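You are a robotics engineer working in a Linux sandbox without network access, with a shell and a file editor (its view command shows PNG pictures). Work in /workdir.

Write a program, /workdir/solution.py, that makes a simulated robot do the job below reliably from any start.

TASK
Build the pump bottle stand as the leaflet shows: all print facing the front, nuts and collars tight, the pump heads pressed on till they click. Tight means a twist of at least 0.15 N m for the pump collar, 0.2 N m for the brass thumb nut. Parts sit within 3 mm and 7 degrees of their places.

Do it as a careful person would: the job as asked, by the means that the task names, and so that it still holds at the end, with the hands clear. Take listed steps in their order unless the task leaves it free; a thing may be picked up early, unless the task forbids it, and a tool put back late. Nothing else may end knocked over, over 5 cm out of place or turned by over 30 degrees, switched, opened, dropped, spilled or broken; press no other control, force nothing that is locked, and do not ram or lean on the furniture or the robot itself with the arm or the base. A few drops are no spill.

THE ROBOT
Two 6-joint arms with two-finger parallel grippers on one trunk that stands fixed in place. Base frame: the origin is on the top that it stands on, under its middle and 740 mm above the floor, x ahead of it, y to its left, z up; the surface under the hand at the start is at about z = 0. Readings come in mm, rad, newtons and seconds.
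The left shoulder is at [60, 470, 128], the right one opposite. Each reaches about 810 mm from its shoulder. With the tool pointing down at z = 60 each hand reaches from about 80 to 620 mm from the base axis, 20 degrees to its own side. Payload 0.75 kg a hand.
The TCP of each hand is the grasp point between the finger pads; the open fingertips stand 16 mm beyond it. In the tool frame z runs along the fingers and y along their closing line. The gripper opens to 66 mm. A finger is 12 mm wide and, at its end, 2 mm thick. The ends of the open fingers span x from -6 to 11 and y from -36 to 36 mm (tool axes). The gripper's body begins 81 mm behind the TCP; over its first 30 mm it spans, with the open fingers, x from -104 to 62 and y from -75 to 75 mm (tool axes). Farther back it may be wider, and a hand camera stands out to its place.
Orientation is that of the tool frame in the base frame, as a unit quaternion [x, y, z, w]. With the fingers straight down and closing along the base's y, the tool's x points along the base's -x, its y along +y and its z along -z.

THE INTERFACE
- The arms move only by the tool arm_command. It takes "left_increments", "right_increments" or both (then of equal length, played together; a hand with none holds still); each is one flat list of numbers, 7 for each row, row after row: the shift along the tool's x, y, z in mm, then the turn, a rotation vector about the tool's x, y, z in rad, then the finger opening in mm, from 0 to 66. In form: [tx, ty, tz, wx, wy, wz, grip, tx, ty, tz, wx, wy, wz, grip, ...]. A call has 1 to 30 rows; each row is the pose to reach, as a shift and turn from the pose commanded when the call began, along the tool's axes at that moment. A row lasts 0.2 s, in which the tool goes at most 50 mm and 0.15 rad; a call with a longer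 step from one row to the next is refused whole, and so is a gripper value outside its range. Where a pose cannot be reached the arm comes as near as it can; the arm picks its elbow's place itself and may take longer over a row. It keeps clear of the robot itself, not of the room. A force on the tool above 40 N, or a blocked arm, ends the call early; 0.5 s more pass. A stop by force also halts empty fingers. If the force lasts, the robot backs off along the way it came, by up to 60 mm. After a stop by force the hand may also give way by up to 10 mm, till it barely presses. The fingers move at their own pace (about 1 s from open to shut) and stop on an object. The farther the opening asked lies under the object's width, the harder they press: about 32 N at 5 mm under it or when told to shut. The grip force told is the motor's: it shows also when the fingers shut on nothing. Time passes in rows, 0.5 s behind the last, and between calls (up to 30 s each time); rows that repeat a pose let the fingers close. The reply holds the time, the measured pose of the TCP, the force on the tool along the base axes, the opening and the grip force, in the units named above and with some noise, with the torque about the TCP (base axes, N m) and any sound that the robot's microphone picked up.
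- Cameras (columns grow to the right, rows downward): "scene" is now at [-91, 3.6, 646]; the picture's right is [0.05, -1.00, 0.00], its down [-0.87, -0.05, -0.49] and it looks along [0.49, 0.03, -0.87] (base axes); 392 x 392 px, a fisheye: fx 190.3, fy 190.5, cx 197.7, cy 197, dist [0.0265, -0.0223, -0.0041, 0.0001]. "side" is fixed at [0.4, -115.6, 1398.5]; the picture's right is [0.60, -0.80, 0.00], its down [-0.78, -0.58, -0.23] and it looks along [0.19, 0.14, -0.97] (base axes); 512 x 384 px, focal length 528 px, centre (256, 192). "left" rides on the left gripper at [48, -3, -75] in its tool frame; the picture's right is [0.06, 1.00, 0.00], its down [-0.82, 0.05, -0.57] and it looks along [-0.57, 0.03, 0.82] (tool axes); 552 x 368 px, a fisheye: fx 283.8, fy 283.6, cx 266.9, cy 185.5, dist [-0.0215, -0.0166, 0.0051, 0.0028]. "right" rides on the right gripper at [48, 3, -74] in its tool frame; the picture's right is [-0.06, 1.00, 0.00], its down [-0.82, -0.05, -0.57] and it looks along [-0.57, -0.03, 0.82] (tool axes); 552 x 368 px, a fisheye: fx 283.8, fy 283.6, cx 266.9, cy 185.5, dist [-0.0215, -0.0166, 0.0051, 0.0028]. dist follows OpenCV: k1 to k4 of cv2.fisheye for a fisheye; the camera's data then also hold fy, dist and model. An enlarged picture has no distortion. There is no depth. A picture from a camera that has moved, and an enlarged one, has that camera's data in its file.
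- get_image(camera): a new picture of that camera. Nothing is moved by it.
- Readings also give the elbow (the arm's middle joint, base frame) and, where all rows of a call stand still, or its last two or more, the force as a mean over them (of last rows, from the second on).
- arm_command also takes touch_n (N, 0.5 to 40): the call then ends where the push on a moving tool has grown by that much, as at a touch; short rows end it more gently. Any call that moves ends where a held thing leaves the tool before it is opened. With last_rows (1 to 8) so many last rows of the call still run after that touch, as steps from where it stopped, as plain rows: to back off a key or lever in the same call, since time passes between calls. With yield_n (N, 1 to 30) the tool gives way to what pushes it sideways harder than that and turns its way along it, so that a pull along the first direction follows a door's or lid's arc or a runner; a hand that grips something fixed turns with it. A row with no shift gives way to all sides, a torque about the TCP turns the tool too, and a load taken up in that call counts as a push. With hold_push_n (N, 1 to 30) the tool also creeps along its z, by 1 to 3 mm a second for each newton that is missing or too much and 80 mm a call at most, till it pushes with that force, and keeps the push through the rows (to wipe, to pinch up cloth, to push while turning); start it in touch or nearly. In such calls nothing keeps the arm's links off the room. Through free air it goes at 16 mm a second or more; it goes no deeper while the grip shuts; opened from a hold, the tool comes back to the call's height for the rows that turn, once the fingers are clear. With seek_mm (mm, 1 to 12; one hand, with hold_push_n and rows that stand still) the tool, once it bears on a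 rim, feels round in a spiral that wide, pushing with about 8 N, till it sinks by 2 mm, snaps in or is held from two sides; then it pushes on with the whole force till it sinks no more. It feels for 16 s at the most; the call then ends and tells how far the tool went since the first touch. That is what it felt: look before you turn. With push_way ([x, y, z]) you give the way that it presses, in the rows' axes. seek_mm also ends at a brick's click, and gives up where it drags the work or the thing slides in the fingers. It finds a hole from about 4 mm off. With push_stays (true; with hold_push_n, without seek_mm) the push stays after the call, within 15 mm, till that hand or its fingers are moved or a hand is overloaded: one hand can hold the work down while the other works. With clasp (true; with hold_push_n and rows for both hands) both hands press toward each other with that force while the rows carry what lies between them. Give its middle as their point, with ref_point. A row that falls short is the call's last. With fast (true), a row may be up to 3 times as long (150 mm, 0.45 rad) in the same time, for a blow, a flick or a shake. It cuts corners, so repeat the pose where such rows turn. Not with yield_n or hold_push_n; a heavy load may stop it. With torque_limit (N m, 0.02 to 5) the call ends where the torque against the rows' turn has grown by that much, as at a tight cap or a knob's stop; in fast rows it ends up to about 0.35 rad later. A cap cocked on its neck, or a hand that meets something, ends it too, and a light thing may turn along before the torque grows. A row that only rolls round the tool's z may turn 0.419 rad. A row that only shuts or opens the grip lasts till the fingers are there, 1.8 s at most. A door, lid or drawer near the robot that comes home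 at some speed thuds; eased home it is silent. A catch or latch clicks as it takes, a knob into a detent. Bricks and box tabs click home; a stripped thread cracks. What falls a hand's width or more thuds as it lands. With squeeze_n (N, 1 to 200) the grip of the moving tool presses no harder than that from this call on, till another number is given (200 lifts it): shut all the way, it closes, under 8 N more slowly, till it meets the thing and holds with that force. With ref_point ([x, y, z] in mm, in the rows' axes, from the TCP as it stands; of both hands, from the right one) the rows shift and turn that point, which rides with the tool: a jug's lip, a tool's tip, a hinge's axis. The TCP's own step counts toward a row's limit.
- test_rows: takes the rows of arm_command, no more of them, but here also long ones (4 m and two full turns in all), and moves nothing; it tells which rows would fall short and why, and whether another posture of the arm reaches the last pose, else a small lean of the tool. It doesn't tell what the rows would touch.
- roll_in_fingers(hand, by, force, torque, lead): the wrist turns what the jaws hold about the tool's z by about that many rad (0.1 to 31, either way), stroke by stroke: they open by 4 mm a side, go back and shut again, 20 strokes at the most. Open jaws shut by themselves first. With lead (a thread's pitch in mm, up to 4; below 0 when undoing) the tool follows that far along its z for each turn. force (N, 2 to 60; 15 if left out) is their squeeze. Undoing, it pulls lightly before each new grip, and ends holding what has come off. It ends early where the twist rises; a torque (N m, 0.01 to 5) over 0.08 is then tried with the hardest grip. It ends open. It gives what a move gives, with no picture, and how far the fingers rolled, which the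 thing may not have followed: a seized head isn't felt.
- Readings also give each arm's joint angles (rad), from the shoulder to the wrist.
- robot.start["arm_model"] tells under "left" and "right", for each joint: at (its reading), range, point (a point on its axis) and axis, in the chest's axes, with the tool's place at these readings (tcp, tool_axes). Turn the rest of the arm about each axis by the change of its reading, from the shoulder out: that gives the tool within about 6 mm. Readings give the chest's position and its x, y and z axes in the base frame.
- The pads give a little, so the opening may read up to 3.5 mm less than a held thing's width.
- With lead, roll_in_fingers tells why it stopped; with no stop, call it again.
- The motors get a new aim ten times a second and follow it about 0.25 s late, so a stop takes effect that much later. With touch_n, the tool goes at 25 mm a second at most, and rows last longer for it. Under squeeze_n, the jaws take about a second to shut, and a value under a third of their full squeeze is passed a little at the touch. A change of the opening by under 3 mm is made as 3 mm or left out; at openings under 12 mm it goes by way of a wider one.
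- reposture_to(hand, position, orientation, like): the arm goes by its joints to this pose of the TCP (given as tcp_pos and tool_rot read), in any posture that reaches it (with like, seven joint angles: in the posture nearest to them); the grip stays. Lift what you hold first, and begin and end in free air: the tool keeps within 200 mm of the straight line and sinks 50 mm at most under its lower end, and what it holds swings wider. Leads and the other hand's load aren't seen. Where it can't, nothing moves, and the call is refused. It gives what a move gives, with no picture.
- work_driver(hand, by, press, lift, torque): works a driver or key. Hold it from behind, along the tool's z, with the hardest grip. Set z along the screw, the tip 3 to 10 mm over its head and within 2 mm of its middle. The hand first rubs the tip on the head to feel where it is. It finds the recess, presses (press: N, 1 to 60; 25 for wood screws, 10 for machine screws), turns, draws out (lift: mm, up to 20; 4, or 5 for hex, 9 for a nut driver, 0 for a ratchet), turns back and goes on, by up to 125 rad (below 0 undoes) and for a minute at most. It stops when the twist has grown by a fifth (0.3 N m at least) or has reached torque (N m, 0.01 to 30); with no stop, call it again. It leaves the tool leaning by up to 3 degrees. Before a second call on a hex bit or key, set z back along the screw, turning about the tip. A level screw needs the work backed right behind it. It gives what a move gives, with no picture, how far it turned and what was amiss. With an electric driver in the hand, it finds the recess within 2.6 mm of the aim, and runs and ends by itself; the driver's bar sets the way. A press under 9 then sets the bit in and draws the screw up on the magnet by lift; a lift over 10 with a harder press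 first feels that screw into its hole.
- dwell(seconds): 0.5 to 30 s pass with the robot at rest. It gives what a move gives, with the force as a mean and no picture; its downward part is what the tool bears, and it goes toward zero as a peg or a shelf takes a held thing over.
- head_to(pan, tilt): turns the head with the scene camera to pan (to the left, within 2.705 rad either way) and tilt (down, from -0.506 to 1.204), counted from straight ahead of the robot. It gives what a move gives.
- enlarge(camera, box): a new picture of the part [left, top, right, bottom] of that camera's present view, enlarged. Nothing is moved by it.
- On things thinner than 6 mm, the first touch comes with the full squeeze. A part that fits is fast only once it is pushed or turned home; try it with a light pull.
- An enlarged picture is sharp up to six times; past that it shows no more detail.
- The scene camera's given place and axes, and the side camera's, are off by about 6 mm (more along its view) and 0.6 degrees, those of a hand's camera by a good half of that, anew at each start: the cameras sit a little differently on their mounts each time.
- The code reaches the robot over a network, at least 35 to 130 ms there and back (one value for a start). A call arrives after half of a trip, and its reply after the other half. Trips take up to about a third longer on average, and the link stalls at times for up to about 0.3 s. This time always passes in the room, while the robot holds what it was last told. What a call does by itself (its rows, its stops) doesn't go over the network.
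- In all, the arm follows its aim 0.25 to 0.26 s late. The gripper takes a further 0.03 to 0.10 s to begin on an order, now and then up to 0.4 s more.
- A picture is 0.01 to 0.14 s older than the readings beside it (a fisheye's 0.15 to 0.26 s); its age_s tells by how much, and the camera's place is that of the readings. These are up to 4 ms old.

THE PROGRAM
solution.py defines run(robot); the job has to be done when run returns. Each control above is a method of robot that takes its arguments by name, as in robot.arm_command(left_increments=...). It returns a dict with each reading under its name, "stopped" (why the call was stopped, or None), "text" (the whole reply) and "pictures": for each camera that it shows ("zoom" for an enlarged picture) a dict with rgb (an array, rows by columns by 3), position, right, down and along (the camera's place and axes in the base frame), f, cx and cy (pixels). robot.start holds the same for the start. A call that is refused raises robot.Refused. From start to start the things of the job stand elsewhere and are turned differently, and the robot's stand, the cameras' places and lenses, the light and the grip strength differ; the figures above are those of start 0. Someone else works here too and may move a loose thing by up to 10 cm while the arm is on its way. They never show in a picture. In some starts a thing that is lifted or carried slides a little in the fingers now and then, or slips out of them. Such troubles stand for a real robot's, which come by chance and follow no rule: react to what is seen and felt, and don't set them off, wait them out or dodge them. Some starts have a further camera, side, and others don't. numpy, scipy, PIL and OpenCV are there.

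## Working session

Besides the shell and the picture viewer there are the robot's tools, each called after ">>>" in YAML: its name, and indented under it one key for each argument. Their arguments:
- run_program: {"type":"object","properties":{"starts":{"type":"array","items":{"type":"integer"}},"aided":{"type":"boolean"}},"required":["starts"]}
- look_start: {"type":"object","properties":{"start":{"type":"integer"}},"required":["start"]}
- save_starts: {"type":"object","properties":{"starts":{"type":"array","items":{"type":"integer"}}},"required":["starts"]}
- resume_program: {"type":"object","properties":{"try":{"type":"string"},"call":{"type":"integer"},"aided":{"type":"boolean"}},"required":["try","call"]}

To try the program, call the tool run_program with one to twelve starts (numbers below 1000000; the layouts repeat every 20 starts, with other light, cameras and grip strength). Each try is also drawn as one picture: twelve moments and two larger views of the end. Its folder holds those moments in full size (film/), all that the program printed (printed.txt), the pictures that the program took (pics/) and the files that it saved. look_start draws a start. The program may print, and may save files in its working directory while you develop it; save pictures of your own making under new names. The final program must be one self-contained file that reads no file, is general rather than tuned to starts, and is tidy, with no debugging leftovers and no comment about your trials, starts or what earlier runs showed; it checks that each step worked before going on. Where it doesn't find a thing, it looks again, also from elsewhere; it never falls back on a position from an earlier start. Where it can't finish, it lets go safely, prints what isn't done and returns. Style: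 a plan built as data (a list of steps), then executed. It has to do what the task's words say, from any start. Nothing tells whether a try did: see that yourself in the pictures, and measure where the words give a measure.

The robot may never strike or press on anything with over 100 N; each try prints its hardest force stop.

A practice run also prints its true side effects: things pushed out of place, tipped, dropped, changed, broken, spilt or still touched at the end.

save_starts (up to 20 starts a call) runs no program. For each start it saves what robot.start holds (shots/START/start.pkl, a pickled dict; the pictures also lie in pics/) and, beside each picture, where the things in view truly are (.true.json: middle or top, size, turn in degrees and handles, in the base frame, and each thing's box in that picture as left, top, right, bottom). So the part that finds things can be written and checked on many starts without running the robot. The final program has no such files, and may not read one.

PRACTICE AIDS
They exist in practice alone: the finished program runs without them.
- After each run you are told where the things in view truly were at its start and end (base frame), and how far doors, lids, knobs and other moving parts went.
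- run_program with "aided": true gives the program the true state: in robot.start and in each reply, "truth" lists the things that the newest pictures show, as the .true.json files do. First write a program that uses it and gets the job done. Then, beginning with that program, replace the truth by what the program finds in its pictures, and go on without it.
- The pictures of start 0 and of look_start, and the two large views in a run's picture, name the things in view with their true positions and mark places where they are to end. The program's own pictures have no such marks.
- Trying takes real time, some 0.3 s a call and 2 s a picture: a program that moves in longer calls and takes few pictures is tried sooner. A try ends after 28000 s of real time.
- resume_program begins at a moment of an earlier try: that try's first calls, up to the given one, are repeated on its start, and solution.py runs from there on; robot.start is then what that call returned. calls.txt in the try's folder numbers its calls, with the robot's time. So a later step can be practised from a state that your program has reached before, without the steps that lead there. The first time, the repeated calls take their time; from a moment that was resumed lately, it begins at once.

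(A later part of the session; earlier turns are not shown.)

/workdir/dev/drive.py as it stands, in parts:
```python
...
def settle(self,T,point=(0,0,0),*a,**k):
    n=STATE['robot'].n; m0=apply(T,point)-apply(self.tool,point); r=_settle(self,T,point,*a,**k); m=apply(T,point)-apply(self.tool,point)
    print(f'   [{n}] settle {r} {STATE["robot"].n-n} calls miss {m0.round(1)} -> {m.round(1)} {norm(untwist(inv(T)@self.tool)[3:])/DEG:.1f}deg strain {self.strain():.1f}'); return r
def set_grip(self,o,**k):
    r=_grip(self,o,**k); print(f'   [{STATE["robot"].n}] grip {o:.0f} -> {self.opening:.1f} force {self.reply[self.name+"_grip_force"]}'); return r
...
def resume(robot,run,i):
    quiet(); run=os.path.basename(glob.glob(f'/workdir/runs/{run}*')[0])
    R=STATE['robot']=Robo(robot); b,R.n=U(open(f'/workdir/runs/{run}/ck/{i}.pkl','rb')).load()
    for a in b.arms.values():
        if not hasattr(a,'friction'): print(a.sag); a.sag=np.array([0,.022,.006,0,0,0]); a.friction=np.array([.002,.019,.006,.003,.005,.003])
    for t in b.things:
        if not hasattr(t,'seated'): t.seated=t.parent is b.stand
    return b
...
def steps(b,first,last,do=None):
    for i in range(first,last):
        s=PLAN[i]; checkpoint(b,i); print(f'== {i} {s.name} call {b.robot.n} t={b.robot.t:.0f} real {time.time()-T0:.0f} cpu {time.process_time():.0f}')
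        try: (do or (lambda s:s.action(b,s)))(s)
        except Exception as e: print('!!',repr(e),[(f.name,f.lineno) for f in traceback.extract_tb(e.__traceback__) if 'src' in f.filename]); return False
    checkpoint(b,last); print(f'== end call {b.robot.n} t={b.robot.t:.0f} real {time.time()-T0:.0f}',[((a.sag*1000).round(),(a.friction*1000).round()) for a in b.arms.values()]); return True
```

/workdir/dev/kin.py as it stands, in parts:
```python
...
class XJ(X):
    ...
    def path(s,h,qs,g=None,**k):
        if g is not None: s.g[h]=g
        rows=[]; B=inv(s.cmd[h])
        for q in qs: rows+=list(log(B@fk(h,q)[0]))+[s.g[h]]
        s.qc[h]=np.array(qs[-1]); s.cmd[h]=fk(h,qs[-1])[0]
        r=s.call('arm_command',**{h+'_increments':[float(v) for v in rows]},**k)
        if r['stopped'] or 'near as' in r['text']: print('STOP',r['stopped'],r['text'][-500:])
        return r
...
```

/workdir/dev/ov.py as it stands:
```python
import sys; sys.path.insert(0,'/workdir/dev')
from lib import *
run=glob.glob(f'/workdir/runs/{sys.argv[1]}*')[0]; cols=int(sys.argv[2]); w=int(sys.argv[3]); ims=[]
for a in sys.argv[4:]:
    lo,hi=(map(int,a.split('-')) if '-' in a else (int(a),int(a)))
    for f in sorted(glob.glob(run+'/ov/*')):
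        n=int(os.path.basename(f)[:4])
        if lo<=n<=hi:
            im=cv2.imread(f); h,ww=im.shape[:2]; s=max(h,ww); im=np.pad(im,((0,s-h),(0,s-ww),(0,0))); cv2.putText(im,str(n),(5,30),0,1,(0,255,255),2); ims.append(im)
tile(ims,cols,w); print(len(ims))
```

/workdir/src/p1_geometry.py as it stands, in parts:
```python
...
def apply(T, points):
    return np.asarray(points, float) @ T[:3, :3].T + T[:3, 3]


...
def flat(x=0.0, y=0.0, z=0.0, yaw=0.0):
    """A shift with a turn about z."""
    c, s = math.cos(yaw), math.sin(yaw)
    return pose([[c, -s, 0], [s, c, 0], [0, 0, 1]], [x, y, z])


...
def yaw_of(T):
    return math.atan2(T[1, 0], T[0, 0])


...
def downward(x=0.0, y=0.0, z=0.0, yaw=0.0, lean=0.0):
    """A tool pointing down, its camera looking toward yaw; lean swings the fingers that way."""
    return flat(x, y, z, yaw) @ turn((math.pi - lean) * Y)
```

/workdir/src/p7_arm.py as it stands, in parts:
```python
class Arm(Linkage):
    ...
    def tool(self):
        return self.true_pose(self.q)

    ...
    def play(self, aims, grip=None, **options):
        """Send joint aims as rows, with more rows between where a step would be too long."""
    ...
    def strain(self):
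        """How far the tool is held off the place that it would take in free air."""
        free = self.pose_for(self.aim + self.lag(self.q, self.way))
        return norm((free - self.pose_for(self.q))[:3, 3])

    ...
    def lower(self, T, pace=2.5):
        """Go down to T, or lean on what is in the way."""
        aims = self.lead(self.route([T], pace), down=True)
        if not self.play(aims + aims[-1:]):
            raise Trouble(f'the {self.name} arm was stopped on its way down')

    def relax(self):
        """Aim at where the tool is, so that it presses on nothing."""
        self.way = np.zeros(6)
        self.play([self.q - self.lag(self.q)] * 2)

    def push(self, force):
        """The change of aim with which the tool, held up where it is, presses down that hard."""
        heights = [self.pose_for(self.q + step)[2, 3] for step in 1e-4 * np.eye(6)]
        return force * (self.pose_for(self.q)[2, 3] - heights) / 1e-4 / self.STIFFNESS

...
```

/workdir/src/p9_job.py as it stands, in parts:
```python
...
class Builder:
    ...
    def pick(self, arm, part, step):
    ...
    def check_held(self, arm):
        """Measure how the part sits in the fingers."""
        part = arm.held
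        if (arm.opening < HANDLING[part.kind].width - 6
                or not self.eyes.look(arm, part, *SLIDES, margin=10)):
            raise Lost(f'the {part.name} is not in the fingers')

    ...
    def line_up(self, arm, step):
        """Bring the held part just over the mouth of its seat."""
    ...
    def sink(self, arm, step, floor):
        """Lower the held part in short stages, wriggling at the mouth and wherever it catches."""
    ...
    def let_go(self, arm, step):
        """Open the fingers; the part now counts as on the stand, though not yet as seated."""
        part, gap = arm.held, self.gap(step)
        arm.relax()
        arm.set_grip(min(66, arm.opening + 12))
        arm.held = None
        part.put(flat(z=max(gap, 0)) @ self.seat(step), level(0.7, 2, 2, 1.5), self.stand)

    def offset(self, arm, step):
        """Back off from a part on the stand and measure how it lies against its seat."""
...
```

```bash
cd /workdir; cat dev/lib.py; ls runs | tail -25; ls runs/045*; grep -n "twists\|regrip\|==" runs/045*/log.txt | tail -50; ls shots | head -50
```

```text
"""dev: load the source sections into one namespace"""
import glob,os,pickle,sys,time
for _f in sorted(glob.glob('/workdir/src/p*.py')):
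    exec(compile(open(_f).read(),_f,'exec'),globals())
np.set_printoptions(precision=2,suppress=True,linewidth=200)
def load(run):
    L=pickle.load(open(f'/workdir/runs/{run}/log.pkl','rb')); out=[]; last=None; tr={}
    for idx,(n,k,r) in enumerate(L):
        if 'left_tcp_pos' in r: last=r
        for t in r.get('truth',[]): tr=dict(tr,**{t['name']:t})
        if n in('get_image','enlarge') and r.get('pictures'): out.append(dict(idx=idx,hand=k['camera'],tag=k.get('tag'),pic=list(r['pictures'].values())[0],r=last,truth=tr,zoom=n=='enlarge'))
    return out
def draw(view,shape,seen,screens=(),sc=1,im=None,gam=.75,col=None):
    if im is None: im=cv2.resize((255*(view.rgb[:,:,::-1]/255.)**gam).astype(np.uint8),None,fx=sc,fy=sc,interpolation=cv2.INTER_CUBIC)
    pts,uv,m,tone=view.samples(shape,seen,screens)
    if not len(uv): return im
    off,st=view.crossings(uv,m,3,tone); w=(st*np.exp(-.5*(off/.8)**2)).sum(1)
    for p,k in zip(uv,w): cv2.circle(im,tuple(np.round(((p+.5)*sc-.5)*16).astype(int)),16,col or((0,255,0) if k>.2 else (0,0,255)),-1,cv2.LINE_AA,4)
    return im
def tile(ims,cols,w,out='/workdir/pics/t.png'):
    ims=[cv2.resize(i,(w,round(w*i.shape[0]/i.shape[1])),interpolation=cv2.INTER_AREA) for i in ims]; h=max(i.shape[0] for i in ims)
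    ims=[np.pad(i,((0,h-i.shape[0]),(0,0),(0,0))) for i in ims]; ims+=[0*ims[0]]*(-len(ims)%cols)
    cv2.imwrite(out,np.vstack([np.hstack(ims[i:i+cols]) for i in range(0,len(ims),cols)]))
def readT(r,h): return pose(Rotation.from_quat(r[h+'_tool_rot']).as_matrix(),r[h+'_tcp_pos'])
def bundle(make,d,free,items,blurs=(3,2,1.2,.8),verbose=True,sig=3.):
    """items: dicts with view, seen, prior(6 sd, object frame), arg, screens; fits the dims in free"""
    d=dict(d); d0=dict(d)
    for it in items: it.setdefault('seen0',it['seen'])
    for b in blurs:
      for rep in range(2):
        k=len(free); H=np.diag([(sig if abs(d0[n])>1 else .3)**-2 for n in free]+[0.]*6*len(items)); g=np.zeros(len(H)); g[:k]=-np.diag(H)[:k]*[d[n]-d0[n] for n in free]; sh=[]
        for i,it in enumerate(items):
            v,T=it['view'],it['seen']; S=make(d,it.get('arg')); pts,uv,m,tone=v.samples(S,T,it.get('screens',()))
            sl=slice(k+6*i,k+6*i+6); L=np.diag(np.array(it['prior'],float)**-2); H[sl,sl]+=L; g[sl]-=L@untwist(inv(it['seen0'])@T)
            if len(uv)<8: sh.append(0); continue
            bb=b*it.get('scale',1); off,st=v.crossings(uv,m,round(2+1.6*bb),tone); vote=st*np.exp(-.5*(off/bb)**2); tot=vote.sum(1)+1e-9; w=tot/(tot+.25); sh.append((w>.45).mean()); gap=(vote*off).sum(1)/tot; w=w/bb**2
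            J=np.zeros((len(uv),len(H)))
            for j in range(6): J[:,k+6*i+j]=((v.project(apply(T@twist(np.eye(6)[j]*1e-4),pts))-uv)*m).sum(1)/1e-4
            eye=inv(T)[:3,3]
            for j,n in enumerate(free):
                p2=make(dict(d,**{n:d[n]+1e-4}),it.get('arg')).outline(eye)[0]; D=norm(pts[:,None]-p2[None]); near=D.argmin(1); ok=D.min(1)<.02
                J[:,j]=ok*((v.project(apply(T,p2[near]))-uv)*m).sum(1)/1e-4
            H+=J.T@(J*w[:,None]); g+=J.T@(w*gap)
        x=np.linalg.solve(H,g)
        for j,n in enumerate(free): d[n]+=x[j]
        for i,it in enumerate(items): it['seen']=it['seen']@twist(x[k+6*i:k+6*i+6])
    if verbose: sd=np.sqrt(np.diag(np.linalg.inv(H))); print(' '.join(f'{n}={d[n]:.2f}±{sd[j]:.2f}' for j,n in enumerate(free)),'| share',np.round(sh,2))
    return d
023_start103
023_start108
024_start103
025_start108
026_start108
027_start108
028_start108
029_start108
030_start108
031_start108
032_start108
033_start108
034_start108
035_start108
036_start108
037_start108
038_start108
039_start108
040_start108
041_start108
042_start108
043_start103
043_start108
044_start108
045_start108
calls.txt
ck
film
film.png
log.txt
ov
pics
printed.txt
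solution.py
3:== 8 left thumb nut call 261 t=0 real 0 cpu 0
22:   regrip gap 4.5 [ 0.1   0.15 13.58]
28:   regrip gap 3.4 [ 0.53 -0.25 13.2 ]
34:   regrip gap 2.3 [-0.29  0.09 16.49]
40:   regrip gap 1.3 [-0.79  0.21 17.19]
46:   regrip gap 0.4 [-0.9   0.12 18.27]
52:   regrip gap -0.6 [ 0.4   0.05 20.9 ]
58:   regrip gap -1.8 [-1.3  -0.52 20.58]
66:   regrip gap -0.9 [ 3.44  0.29 21.35]
67:   twists [0.15 0.23 0.27 0.32] [ 2.15  0.16 21.46]
72:== 9 right thumb nut call 365 t=740 real 270 cpu 11
91:   regrip gap 4.3 [-0.13 -0.3  15.11]
97:   regrip gap 3.7 [-0.41  0.44 15.32]
103:   regrip gap 2.8 [ 2.14  0.38 18.05]
109:   regrip gap 1.9 [-0.39 -0.22 15.86]
115:   regrip gap 0.8 [-0.66  0.12 16.78]
121:   regrip gap 0.5 [ 0.29 -0.14 17.22]
127:   regrip gap -0.1 [-1.26 -0.36 18.5 ]
135:   regrip gap 0.2 [ 3.27  0.06 16.73]
136:   twists [0.1  0.08 0.1  0.11 0.12 0.13 0.08 0.13 0.15 0.14 0.17 0.17 0.12 0.15 0.16 0.16 0.15 0.16] [ 3.56  0.35 16.46]
142:   regrip gap -1.2 [ 0.01 -0.28 18.72]
150:   regrip gap -0.0 [ 3.74  0.01 17.03]
151:   twists [0.24 0.22 0.21 0.19 0.2  0.21 0.22 0.21 0.2  0.26 0.21 0.21 0.21 0.2  0.19 0.23 0.21 0.2 ] [ 3.62  0.07 16.89]
156:== end call 512 t=978 real 743 [(array([ 0., 22.,  6.,  0., -0.,  0.]), array([ 2., 19.,  6.,  3.,  5.,  3.])), (array([ 0., 22.,  6.,  0.,  1., -0.]), array([ 2., 20.,  6.,  3.,  3.,  3.]))]
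0
1
10
11
12
13
14
15
16
17
18
19
2
3
4
5
6
7
8
9
```

View /workdir/start0/pics/000_scene.png

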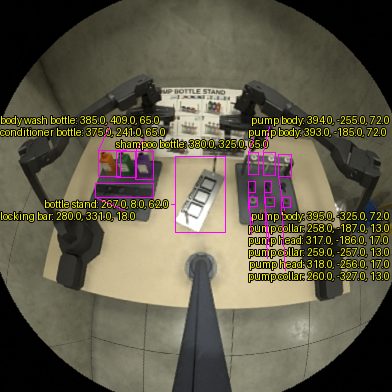

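```bash
cd /workdir; sed -n 52,156p runs/045*/log.txt | cut -c1-200; cat runs/045*/printed.txt | head
```

```text
   regrip gap -0.6 [ 0.4   0.05 20.9 ]
   [333] grip 37 -> 36.9 force 0.0
   [335] see stand: ok 0.82/0.82 s3.5 d=[-0.3  1.   0.1] [-0.1  0.1 -0.8]
   [335] see left thumb nut: ok 0.95 s1.2 d=[-0.   0.2 -1.2] [-0.1 -0.  -0. ]
   [335] settle True 4 calls miss [-1.1  0.7 -1.3] -> [-0.2 -1.  -0.3] 0.5deg strain 6.0
   [340] grip 0 -> 24.3 force 15.7
   regrip gap -1.8 [-1.3  -0.52 20.58]
   [341] ! stopped in row 14 (right hand): the torque grew by the amount asked; the commanded pose is now the measured one
CK 341
   [343] grip 37 -> 36.9 force 0.1
   [347] see stand: ok 0.94 s3.5 d=[-0.5 -1.1 -1. ] [ 0.1  0.3 -0.9]
   [347] see left thumb nut: ok 0.95 s4.1 d=[-0.5 -1.1  0.7] [-0.  -0.4  0.1]
   [348] settle True 8 calls miss [0.  1.8 1.3] -> [ 0.3 -0.9 -1.3] 0.2deg strain 3.1
   [357] grip 0 -> 23.6 force 26.1
   regrip gap -0.9 [ 3.44  0.29 21.35]
   twists [0.15 0.23 0.27 0.32] [ 2.15  0.16 21.46]
   [363] grip 37 -> 36.5 force 0.0
   [365] see stand: ok 0.89 s3.5 d=[-0.2 -1.   0.1] [ 0.   0.2 -0.6]
   [365] see left thumb nut: ok 0.92 s1.3 d=[-0.3  0.1 -0.4] [-0.3  0.3 -0. ]
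   seated [-0.5   0.06 -1.42] 0.2 0.0
== 9 right thumb nut call 365 t=740 real 270 cpu 11
   [369] see right thumb nut: ok 0.98 s1.7 d=[ 2.6  0.1 -0.5] [ 0.  0. -0.]
   [371] see right thumb nut: ok 0.99 s0.4 d=[-0.1 -0.2 -0.1] [-0.  0. -0.]
   [371] settle True 1 calls miss [ 1.2 -0.1 -0.5] -> [ 0.2 -0.4 -0.2] 0.1deg strain 1.2
   [373] settle True 0 calls miss [-0.7 -0.8 -1.1] -> [-0.7 -0.8 -1.1] 0.3deg strain 1.3
   [374] grip 0 -> 23.9 force 26.7
   [376] see right thumb nut (held): ok 0.96 s0.5 d=[-0.1  0.2  0.4] [-0.3  0.   0. ]
   [379] see right thumb nut (held): ok 0.89 s0.2 d=[-0. -0.  0.] [-0.1  0.  -0. ]
   [380] see stand: ok 0.81/0.75 s3.3 d=[-0.1  1.3 -0.3] [ 0.3  0.1 -0.8]
   [382] see right thumb nut (held): ok 0.94 s0.3 d=[-0.  -0.  -0.1] [-0.  0.  0.]
   [383] see stand: ok 0.76/0.71 s4.9 d=[-0.8  1.3  1.8] [ 0.1  0.2 -0.7]
   [383] settle True 5 calls miss [ 0.9 -0.5  0.1] -> [ 0.8  0.2 -0.5] 0.1deg strain 3.9
   wriggled 4 [-0.61 -0.47  3.66] [1.1 0.  7.9]
   [392] grip 36 -> 36.1 force 0.0
   [394] grip 37 -> 36.1 force 0.0
   [396] see stand: ok 0.79/0.81 s4.0 d=[-0.2 -3.6  0.6] [-0.4 -0.   1.1]
   [396] see right thumb nut: ok 0.95 s2.4 d=[-0.1  1.8  1.4] [ 0.2 -0.4  0. ]
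   [396] settle True 3 calls miss [-1.2  0.7 -7.3] -> [ 0.2 -0.4 -0.4] 0.2deg strain 3.3
   [400] grip 0 -> 22.4 force 14.3
   regrip gap 4.3 [-0.13 -0.3  15.11]
   [403] grip 37 -> 37.2 force 0.1
   [405] see stand: ok 0.85/0.82 s4.5 d=[-0.2  0.3  0.3] [-0.   0.2  1.2]
   [405] see right thumb nut: ok 0.94 s1.3 d=[ 0.3  0.2 -0.8] [0.1 0.1 0. ]
   [405] settle True 0 calls miss [-0.8 -0.2  0.8] -> [-0.8 -0.2  0.8] 0.4deg strain 0.4
   [406] grip 0 -> 23.9 force 15.2
   regrip gap 3.7 [-0.41  0.44 15.32]
   [409] grip 37 -> 37.2 force 0.0
   [411] see stand: ok 0.83/0.82 s1.3 d=[ 0.1 -0.4  0.2] [-0.1  0.   0.2]
   [411] see right thumb nut: ok 0.93 s0.7 d=[-0.1  0.  -0.8] [ 0.1 -0.   0. ]
   [411] settle True 4 calls miss [-0.3 -0.9  0.8] -> [ 0.8 -0.1 -0.9] 0.6deg strain 2.0
   [416] grip 0 -> 23.6 force 15.1
   regrip gap 2.8 [ 2.14  0.38 18.05]
   [419] grip 37 -> 36.9 force 0.0
   [421] see stand: ok 0.80/0.85 s4.1 d=[ 2.3  0.1 -0. ] [-0.1 -0.1  0.8]
   [421] see right thumb nut: ok 0.95 s0.7 d=[-0.1  0.  -0.9] [-0.1 -0.1  0. ]
   [421] settle True 2 calls miss [-1.2  1.9 -2.5] -> [-0.7  0.2  1. ] 0.5deg strain 3.7
   [424] grip 0 -> 23.9 force 15.1
   regrip gap 1.9 [-0.39 -0.22 15.86]
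   [427] grip 37 -> 37.2 force 0.1
   [429] see stand: ok 0.82/0.82 s2.1 d=[-0.6 -0.6 -0.3] [0.  0.1 0.3]
   [429] see right thumb nut: ok 0.97 s0.9 d=[ 0.1  0.  -1.2] [0. 0. 0.]
   [429] settle True 1 calls miss [-0.8 -0.2  2.5] -> [-0.4 -0.5  2.1] 0.7deg strain 1.3
   [431] grip 0 -> 23.6 force 14.8
   regrip gap 0.8 [-0.66  0.12 16.78]
   [434] grip 37 -> 36.9 force 0.1
   [436] see stand: ok 0.88 s3.3 d=[ 0.5  1.9 -0.4] [0.2 0.1 0.2]
   [436] see right thumb nut: ok 0.93 s1.6 d=[ 0.  -0.5 -0.4] [-0.  -0.1 -0. ]
   [436] settle True 3 calls miss [-0.9 -0.5  1.3] -> [0.1 0.2 2.1] 0.4deg strain 0.9
   [440] grip 0 -> 23.9 force 15.6
   regrip gap 0.5 [ 0.29 -0.14 17.22]
   [443] grip 37 -> 36.9 force 0.1
   [445] see stand: ok 0.86/0.86 s3.9 d=[0.6 1.  0.2] [0.1 0.1 1. ]
   [445] see right thumb nut: ok 0.92 s1.6 d=[ 0.2 -0.4 -0.6] [ 0.   0.2 -0. ]
   [445] settle True 0 calls miss [-0.8  0.1  0.7] -> [-0.8  0.1  0.7] 0.3deg strain 0.5
   [446] grip 0 -> 23.9 force 15.1
   regrip gap -0.1 [-1.26 -0.36 18.5 ]
   [447] ! stopped in row 16 (right hand): the torque grew by the amount asked; the commanded pose is now the measured one
CK 447
   [449] grip 37 -> 36.5 force 0.0
   [453] see stand: ok 0.84/0.91 s1.9 d=[-0.2  1.3 -1. ] [ 0.3 -0.1 -1.2]
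   [453] see right thumb nut: ok 0.90 s1.7 d=[ 0.3 -0.   0.3] [-0.5  0.1  0. ]
   [454] settle True 0 calls miss [-0.5 -0.5  1.8] -> [-0.5 -0.5  1.8] 0.2deg strain 1.9
   [455] grip 0 -> 23.9 force 26.1
   regrip gap 0.2 [ 3.27  0.06 16.73]
   twists [0.1  0.08 0.1  0.11 0.12 0.13 0.08 0.13 0.15 0.14 0.17 0.17 0.12 0.15 0.16 0.16 0.15 0.16] [ 3.56  0.35 16.46]
   [475] grip 37 -> 36.5 force 0.1
   [477] see stand: ok 0.96 s4.0 d=[ 0.3 -1.2  0.8] [ 0.1 -0.   1.3]
   [477] see right thumb nut: ok 0.93 s1.6 d=[-0.3  0.2 -1.4] [ 0.1 -0.1  0. ]
   [477] settle True 2 calls miss [-0.2 -4.8  3.4] -> [ 0.3 -0.6  1.6] 0.4deg strain 3.1
   [480] grip 0 -> 23.9 force 15.1
   regrip gap -1.2 [ 0.01 -0.28 18.72]
   [481] ! stopped in row 3 (right hand): the torque grew by the amount asked; the commanded pose is now the measured one
CK 481
   [483] grip 37 -> 36.9 force 0.1
   [487] see stand: ok 0.50/0.91 s3.7 d=[ 0.7  9.8 -1.4] [ 0.2 -0.1 -4.9]
   [487] see right thumb nut: ok 0.86/0.86 s1.7 d=[ 0.3 -0.2  1.1] [-0.3  0.1 -0. ]
   [488] settle True 1 calls miss [-0.7 -0.6  1.9] -> [-0.7 -0.6  1.9] 0.2deg strain 2.5
   [490] grip 0 -> 23.6 force 26.0
   regrip gap -0.0 [ 3.74  0.01 17.03]
   twists [0.24 0.22 0.21 0.19 0.2  0.21 0.22 0.21 0.2  0.26 0.21 0.21 0.21 0.2  0.19 0.23 0.21 0.2 ] [ 3.62  0.07 16.89]
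   [510] grip 37 -> 36.9 force 0.1
   [512] see stand: ok 0.71/0.80 s2.4 d=[ 0.2 -3.1  1.6] [-0.   0.1  2. ]
   [512] see right thumb nut: ok 0.96 s2.7 d=[-0.3 -0.8 -1.4] [ 0.1 -0.3 -0. ]
   seated [-0.06  0.31 -1.39] 0.5 0.0
== end call 512 t=978 real 743 [(array([ 0., 22.,  6.,  0., -0.,  0.]), array([ 2., 19.,  6.,  3.,  5.,  3.])), (array([ 0., 22.,  6.,  0.,  1., -0.]), array([ 2., 20.,  6.,  3.,  3.,  3.]))]
```

View /workdir/runs/045_start108/film.png

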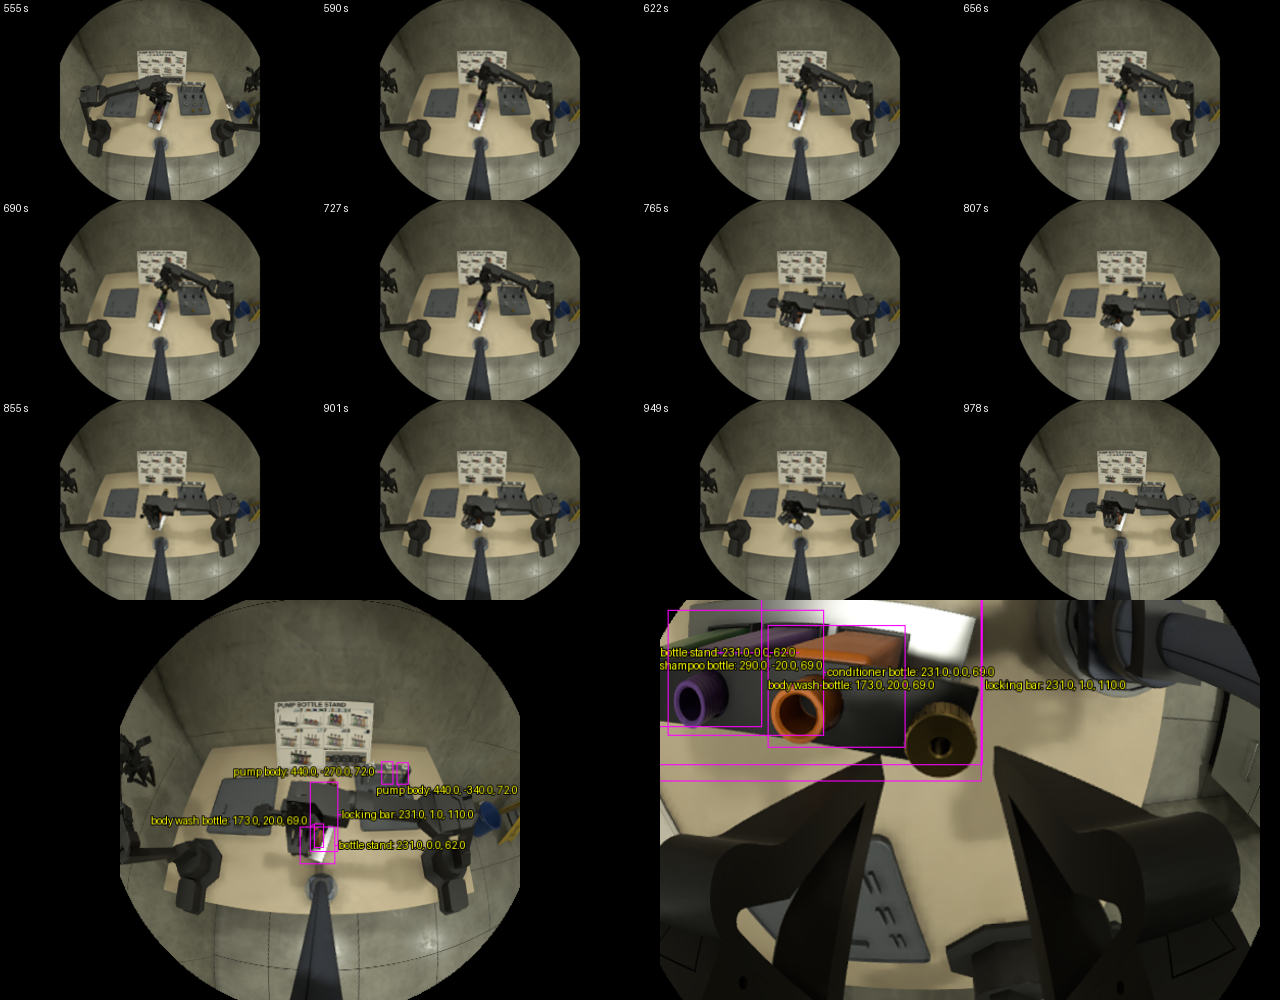

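```bash
cd /workdir; for r in runs/0{1,2}[0-9]_*; do echo $r $(stat -c '%w' $r/log.txt 2>/dev/null| cut -c12-19) $(stat -c '%y' $r/log.txt 2>/dev/null | cut -c12-19) $(grep '^==' $r/log.txt 2>/dev/null | tail -1 | cut -c1-70); done; grep '^==' runs/026*/log.txt runs/040*/log.txt runs/023*108/log.txt| cut -c1-110; head -5 runs/045*/calls.txt | cut -c1-300; nproc; free -g
```

```text
runs/010_start12
runs/011_start13
runs/012_start3
runs/013_start100
runs/013_start101
runs/013_start102
runs/013_start103
runs/013_start104
runs/013_start105
runs/013_start106
runs/013_start107
runs/013_start108
runs/013_start109
runs/014_start103
runs/015_start103
runs/016_start103
runs/017_start103
runs/018_start103
runs/019_start103 05:36:14 05:41:16 == 2 conditioner sign call 128 t=272
runs/019_start108 05:36:14 05:39:26 == 1 shampoo sign call 70 t=177
runs/020_start103
runs/021_start103
runs/022_start103 08:04:52 08:09:51
runs/022_start105 08:04:53 08:09:51
runs/022_start108 08:04:53 08:09:50
runs/023_start103 08:19:57 08:31:35 == 7 locking bar call 287 t=522
runs/023_start108 08:19:57 08:31:21 == 7 locking bar call 236 t=511
runs/024_start103 11:34:59 11:43:44
runs/025_start108 11:54:37 11:56:30 == 8 left thumb nut call 255 t=542
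runs/026_start108 12:28:14 12:30:12 == end call 290 t=618
runs/027_start108 13:43:05 13:43:44
runs/028_start108 13:45:27 13:46:48
runs/029_start108 13:49:00 13:50:52 == 8 left thumb nut call 261 t=0
runs/026_start108/log.txt:== 7 locking bar call 236 t=0
runs/026_start108/log.txt:== end call 261 t=555
runs/026_start108/log.txt:== 8 left thumb nut call 261 t=555
runs/026_start108/log.txt:== end call 290 t=618
runs/040_start108/log.txt:== 8 left thumb nut call 261 t=0
runs/040_start108/log.txt:== 9 right thumb nut call 512 t=932
runs/040_start108/log.txt:== 10 shampoo pump body call 783 t=1334
runs/040_start108/log.txt:== 11 conditioner pump body call 813 t=1399
runs/040_start108/log.txt:== 12 body wash pump body call 842 t=1464
runs/040_start108/log.txt:== 13 shampoo pump collar call 876 t=1536
runs/040_start108/log.txt:== 14 conditioner pump collar call 936 t=1668
runs/040_start108/log.txt:== 15 body wash pump collar call 995 t=1799
runs/040_start108/log.txt:== end call 1057 t=1952
runs/023_start108/log.txt:== 0 stand call 7 t=6
runs/023_start108/log.txt:== 1 shampoo sign call 73 t=180
runs/023_start108/log.txt:== 2 conditioner sign call 103 t=234
runs/023_start108/log.txt:== 3 body wash sign call 131 t=279
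runs/023_start108/log.txt:== 4 shampoo bottle call 158 t=323
runs/023_start108/log.txt:== 5 conditioner bottle call 184 t=386
runs/023_start108/log.txt:== 6 body wash bottle call 213 t=458
runs/023_start108/log.txt:== 7 locking bar call 236 t=511
1 2.3 s reposture_to
2 4.7 s reposture_to
3 5.9 s head_to
4 6.0 s get_image
5 6.1 s enlarge
2
               total        used        free      shared  buff/cache   available
Mem:               3           0           3           0           0           3
Swap:              0           0           0
```

```bash
cd /workdir; cat > solution.py <<'E'
import sys; sys.path.insert(0,'/workdir/dev')
from drive import *
def tr(b,arm,what='head'):
    r=b.robot.get_image(camera='right')
    print('      truth',[(t['name'],t['centre'],t.get('yaw'),t.get('tilt')) for t in r.get('truth',[]) if ('head' in t['name'] or 'body' in t['name'] and 'pump' in t['name']) and t['centre'][2]>80])
def press(b,arm,step,forces):
    base=arm.aim.copy()
    for F in forces:
        ok=arm.play([base+arm.push(F)]*3)
        print('   push',F,ok,'tool',arm.tool[:3,3],'force',arm.force,'strain',round(arm.strain(),1), 'gap',round(b.gap(step),1)); tr(b,arm)
        if not ok or 'click' in arm.reply['text']: break
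def head(b,step,mode):
    arm,part=b.arms['right'],b.parts[step.name]
    b.pick(arm,part,step)
    b.line_up(arm,step); tr(b,arm)
    print('sink',b.sink(arm,step,8),b.gap(step)); tr(b,arm)
    if mode==0:
        press(b,arm,step,[4,8,12,16,20,25,30,35])
        b.check_held(arm); print('gap',b.gap(step))
    b.let_go(arm,step); b.offset(arm,step); tr(b,arm)
    if mode==1:
        part.seated=False
        top=apply(part.T,[0,0,25]); T=downward(*top[:2],top[2]+FINGER_END,yaw_of(arm.tool)+math.pi)@flat(-3.4)
        arm.set_grip(0)
        arm.settle(flat(z=6)@T,16*Z,side=1,height=2,angle=1.5*DEG)
        arm.lower(flat(z=-1)@T)
        press(b,arm,step,[4,8,12,16,20,25,30,35])
        arm.relax(); b.offset(arm,step); tr(b,arm)
def run(robot):
    b=resume(robot,'035_start108',13)
    for i,m in ((16,0),(17,1),(18,0)):
        steps(b,i,i+1,lambda s:head(b,s,m))
E
grep '^==' runs/035*/log.txt
```

```text
== 10 shampoo pump body call 261 t=0
== 11 conditioner pump body call 304 t=631
== 12 body wash pump body call 329 t=687
== end call 362 t=754
```

>>> resume_program:
  try: "035_start108"
  call: 362
  aided: true

```text
start 108: the program ran to its end; ended at 842 s after 66 calls; force stops 1, the hardest at 40 N; side effects: none; picture: runs/046_start108/film.png
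truly, at the start (base frame, mm): bottle stand middle [331.0, 15.0, 62.0], turned -143.0 degrees; shampoo bottle middle [388.0, 331.0, 65.0], turned 111.0 degrees; shampoo sign middle [231.0, 257.0, 17.0], turned -89.0 degrees; pump body middle [440.0, -200.0, 72.0], turned -90.0 degrees; conditioner bottle middle [417.0, 225.0, 65.0], turned -33.0 degrees; conditioner sign middle [230.0, 397.0, 17.0], turned -89.0 degrees; pump body middle [440.0, -270.0, 72.0], turned -90.0 degrees; body wash bottle middle [405.0, 413.0, 65.0], turned -89.0 degrees; body wash sign middle [231.0, 327.0, 17.0], turned -89.0 degrees; pump body middle [440.0, -340.0, 72.0], turned -90.0 degrees; locking bar middle [306.0, 328.0, 18.0], turned -89.0 degrees; pump collar middle [305.0, -200.0, 13.0], turned -90.0 degrees; pump head middle [364.0, -200.0, 17.0], turned -90.0 degrees; pump collar middle [305.0, -270.0, 13.0], turned -90.0 degrees; pump head middle [364.0, -270.0, 17.0], turned -90.0 degrees; pump collar middle [305.0, -340.0, 13.0], turned -90.0 degrees
truly, at the end (base frame, mm): bottle stand middle [236.0, 8.0, 62.0], turned 161.0 degrees; shampoo bottle middle [295.0, -12.0, 69.0], turned 162.0 degrees; shampoo sign middle [307.0, 24.0, 21.0], turned 161.0 degrees; pump body middle [295.0, -12.0, 96.0], turned -49.0 degrees; conditioner bottle middle [236.0, 8.0, 69.0], turned 162.0 degrees; conditioner sign middle [248.0, 44.0, 21.0], turned 161.0 degrees; pump body middle [235.0, 9.0, 96.0], turned -49.0 degrees; body wash bottle middle [177.0, 27.0, 69.0], turned 161.0 degrees; body wash sign middle [190.0, 64.0, 21.0], turned 162.0 degrees; pump body middle [177.0, 27.0, 96.0], turned -33.0 degrees; locking bar middle [236.0, 8.0, 111.0], turned -19.0 degrees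; pump collar middle [304.0, -200.0, 13.0], turned -90.0 degrees; pump head middle [364.0, -201.0, 17.0], turned -90.0 degrees; pump collar middle [304.0, -270.0, 13.0], turned -90.0 degrees; pump head middle [180.0, 37.0, 163.0], turned 161.0 degrees; pump collar middle [304.0, -340.0, 13.0], turned -90.0 degrees
```

```bash
cd /workdir; cut -c1-260 runs/046*/log.txt
```

```text
[ 0.    0.02  0.01  0.   -0.    0.  ]
[-0.    0.02  0.01 -0.    0.   -0.  ]
== 16 shampoo pump head call 362 t=0 real 660 cpu 1
   [367] see shampoo pump head: ok 1.00 s1.6 d=[ 1.   1.1 -0.8] [-0.  -0.  -1.1]
!! Lost('the shampoo pump head is not seen') [('pick', 244)]
== 17 conditioner pump head call 369 t=765 real 669 cpu 1
   [373] see conditioner pump head: ok 0.59/0.99 s2.0 d=[ 0.4  2.8 -0.4] [ 0.   0.  14.6]
!! Lost('the conditioner pump head is not seen') [('pick', 244)]
== 18 body wash pump head call 375 t=773 real 676 cpu 2
   [379] see body wash pump head: ok 1.00 s1.3 d=[ 0.8  1.9 -0.4] [ 0. -0. -0.]
   [381] see body wash pump head: ok 1.00 s0.5 d=[ 0.1 -0.2 -0.3] [-0.  -0.  -0.2]
   [381] settle True 0 calls miss [-1.   0.2 -1. ] -> [-1.   0.2 -1. ] 0.2deg strain 1.0
   [382] settle False 10 calls miss [-1.5 -0.4 -1.9] -> [-1.2 -0.4 -2. ] 0.5deg strain 2.1
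   [393] grip 0 -> 23.6 force 26.1
   [395] see body wash pump head (held): ok 0.91 s0.6 d=[-0.   0.4  0.1] [0.8 0.1 0.4]
   [398] see body wash pump head (held): ok 0.60/0.77/0.60/0.61 s1.1 d=[-0.  -0.1 -0. ] [-0.5  0.3  9.7]
   [399] see stand: ok 0.81/0.80 s2.9 d=[-0.   2.4 -0.9] [ 0.4 -0.1  0.2]
   [399] see body wash pump body: ok 0.91 s1.9 d=[-0.3  0.1 -0.3] [-0.5  0.2  0. ]
   [401] see body wash pump head (held): ok 0.75/0.75/0.75/0.74 s0.3 d=[-0.  0. -0.] [0.  0.1 0. ]
   [402] see stand: ok 0.86/0.87 s3.2 d=[ 0.3 -0.9  0.2] [ 0.2 -0.1 -0.2]
   [402] see body wash pump body: ok 0.99 s1.5 d=[ 0.   0.3 -0.3] [-0.2  0.1  0. ]
   [402] settle True 5 calls miss [0.3 1.3 0.2] -> [-0.3  0.   0.3] 0.2deg strain 1.7
      truth [('pump body', [295.0, -12.0, 96.0], -49.0, 0), ('pump body', [235.0, 9.0, 96.0], -49.0, 0), ('pump body', [178.0, 27.0, 96.0], -33.0, 0), ('pump head', [181.0, 37.0, 179.0], 161.0, 1)]
   wriggled 5 [ 1.34 -0.06  4.34] [2.5 4.7 7.7]
sink True 4.342229180311847
      truth [('pump body', [295.0, -12.0, 96.0], -49.0, 0), ('pump body', [235.0, 9.0, 96.0], -49.0, 0), ('pump body', [177.0, 27.0, 96.0], -33.0, 0), ('pump head', [180.0, 37.0, 167.0], 161.0, 2)]
   push 4 True tool [180.07  28.54 184.1 ] force [-0.6 -3.9  9.2] strain 5.7 gap 4.1
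      truth [('pump body', [295.0, -12.0, 96.0], -49.0, 0), ('pump body', [235.0, 9.0, 96.0], -49.0, 0), ('pump body', [177.0, 27.0, 96.0], -33.0, 0), ('pump head', [180.0, 38.0, 167.0], 161.0, 2)]
   push 8 True tool [180.07  28.34 183.78] force [ 0.8 -0.1 14.4] strain 11.6 gap 3.8
      truth [('pump body', [295.0, -12.0, 96.0], -49.0, 0), ('pump body', [235.0, 9.0, 96.0], -49.0, 0), ('pump body', [177.0, 27.0, 96.0], -33.0, 0), ('pump head', [180.0, 38.0, 166.0], 161.0, 2)]
   [415] ! heard: snap
   push 12 True tool [179.98  28.23 179.63] force [ 3.1  9.9 20.7] strain 13.9 gap -0.4
      truth [('pump body', [295.0, -12.0, 96.0], -49.0, 0), ('pump body', [235.0, 9.0, 96.0], -49.0, 0), ('pump body', [177.0, 27.0, 96.0], -33.0, 0), ('pump head', [180.0, 37.0, 162.0], 161.0, 2)]
   push 16 True tool [179.98  28.34 179.45] force [-0.9 -3.5 17.4] strain 20.0 gap -0.6
      truth [('pump body', [295.0, -12.0, 96.0], -49.0, 0), ('pump body', [235.0, 9.0, 96.0], -49.0, 0), ('pump body', [177.0, 27.0, 96.0], -33.0, 0), ('pump head', [180.0, 37.0, 162.0], 161.0, 2)]
   push 20 True tool [179.97  27.94 179.25] force [-1.1 -4.3 19.8] strain 26.0 gap -0.8
      truth [('pump body', [295.0, -12.0, 96.0], -49.0, 0), ('pump body', [235.0, 9.0, 96.0], -49.0, 0), ('pump body', [177.0, 27.0, 96.0], -33.0, 0), ('pump head', [180.0, 37.0, 162.0], 161.0, 1)]
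   [421] ! stops so far: 1, the hardest at 40 N | stopped in row 3 (right hand): the force on the tool passed its limit at 40 N (the readings are from after the stop); the commanded pose is now the measured one
   push 25 False tool [179.98  27.54 177.72] force [2.2 7.4 4.9] strain 0.0 gap -2.3
      truth [('pump body', [295.0, -12.0, 96.0], -49.0, 0), ('pump body', [235.0, 9.0, 96.0], -49.0, 0), ('pump body', [177.0, 27.0, 96.0], -33.0, 0), ('pump head', [180.0, 37.0, 163.0], 161.0, 0)]
   [423] see body wash pump head (held): ok 0.73/0.72/0.72/0.71 s4.5 d=[-0.1 -0.5  1.7] [-1.2  0.2  0. ]
gap -0.7674445750946575
   [425] grip 36 -> 35.7 force 0.1
   [427] see stand: ok 0.77/0.76 s2.4 d=[0.5 0.5 0.9] [ 0.  -0.  -0.2]
   [427] see body wash pump body: ok 0.72 s2.3 d=[ 0.5  0.5 -0.4] [0. 0. 0.]
   [427] see body wash pump head: ok 0.88 s2.6 d=[ 0.1  2.  -1.4] [-0.3  0.4  0.1]
   seated [ 0.11  1.86 -1.45] 0.5 0.0
      truth [('pump body', [295.0, -12.0, 96.0], -49.0, 0), ('pump body', [235.0, 9.0, 96.0], -49.0, 0), ('pump body', [177.0, 27.0, 96.0], -33.0, 0), ('pump head', [180.0, 37.0, 163.0], 161.0, 0)]
== end call 428 t=839 real 895 [(array([ 0., 22.,  6.,  0.,  0.,  0.]), array([ 2., 19.,  6.,  3.,  5.,  3.])), (array([-1., 22.,  6.,  0., -1., -2.]), array([ 2., 19.,  7.,  3.,  4.,  2.]))]
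```

View /workdir/runs/046_start108/film.png

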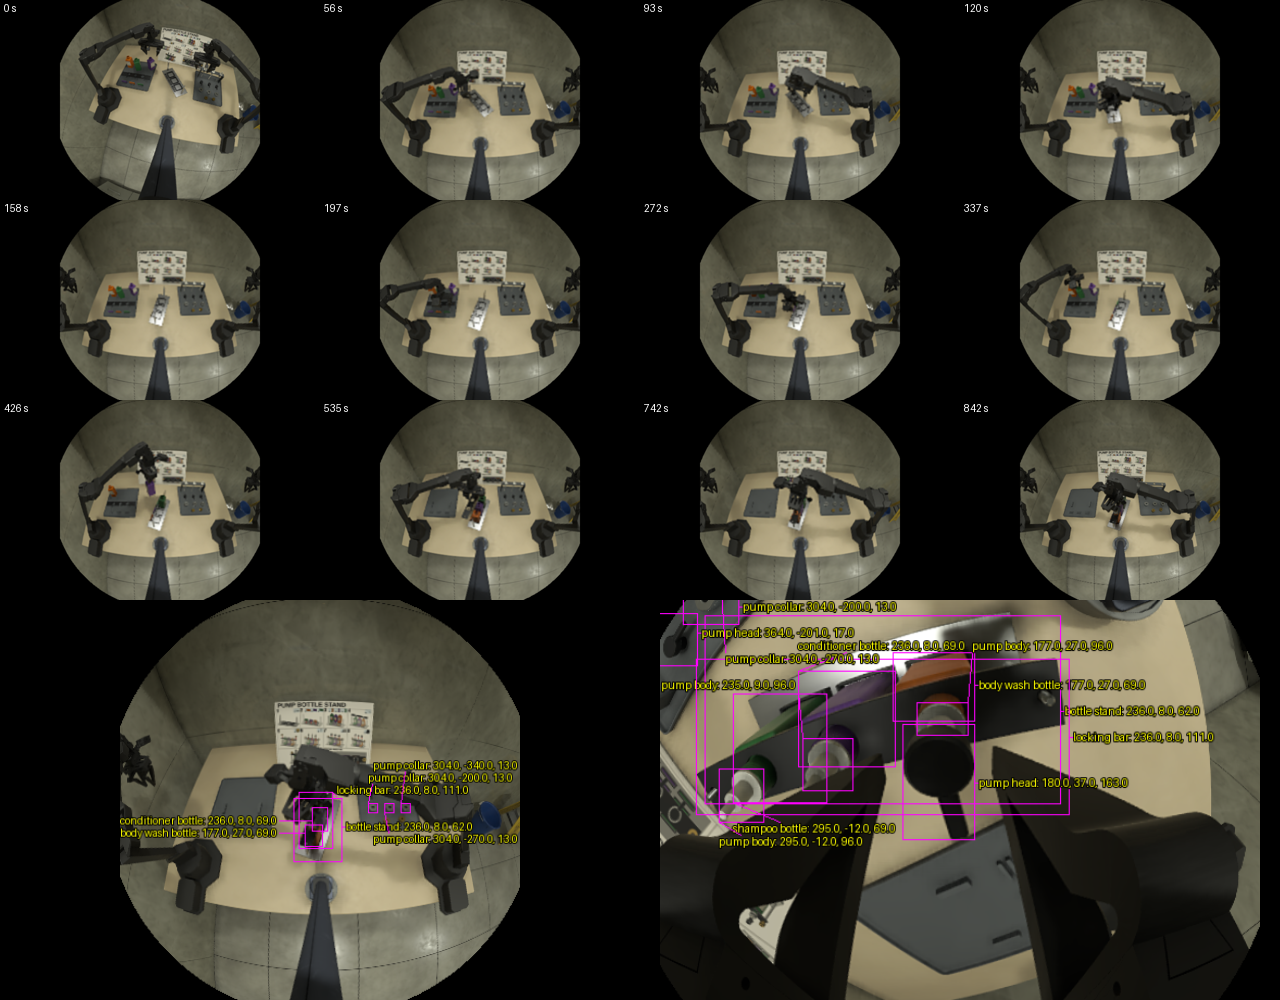

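```bash
cd /workdir; ls runs/046*/pics | tail -50 | tr '\n' ' '; python3 dev/ov.py 046 4 380 367 373 379 381 395 398 401 427
```

```text
409_zoom.json 409_zoom.png 414_zoom.json 414_zoom.png 416_zoom.json 416_zoom.png 420_zoom.json 420_zoom.png 422_zoom.json 422_zoom.png 426_zoom.json 426_zoom.png 428_zoom.json 428_zoom.png 443_zoom.json 443_zoom.png 446_zoom.json 446_zoom.png 447_zoom.json 447_zoom.png 449_zoom.json 449_zoom.png 450_zoom.json 450_zoom.png 456_right.json 456_right.png 459_right.json 459_right.png 461_right.json 461_right.png 463_right.json 463_right.png 465_right.json 465_right.png 467_right.json 467_right.png 469_right.json 469_right.png 471_right.json 471_right.png 472_zoom.json 472_zoom.png 476_zoom.json 476_zoom.png 477_right.json 477_right.png 10
```

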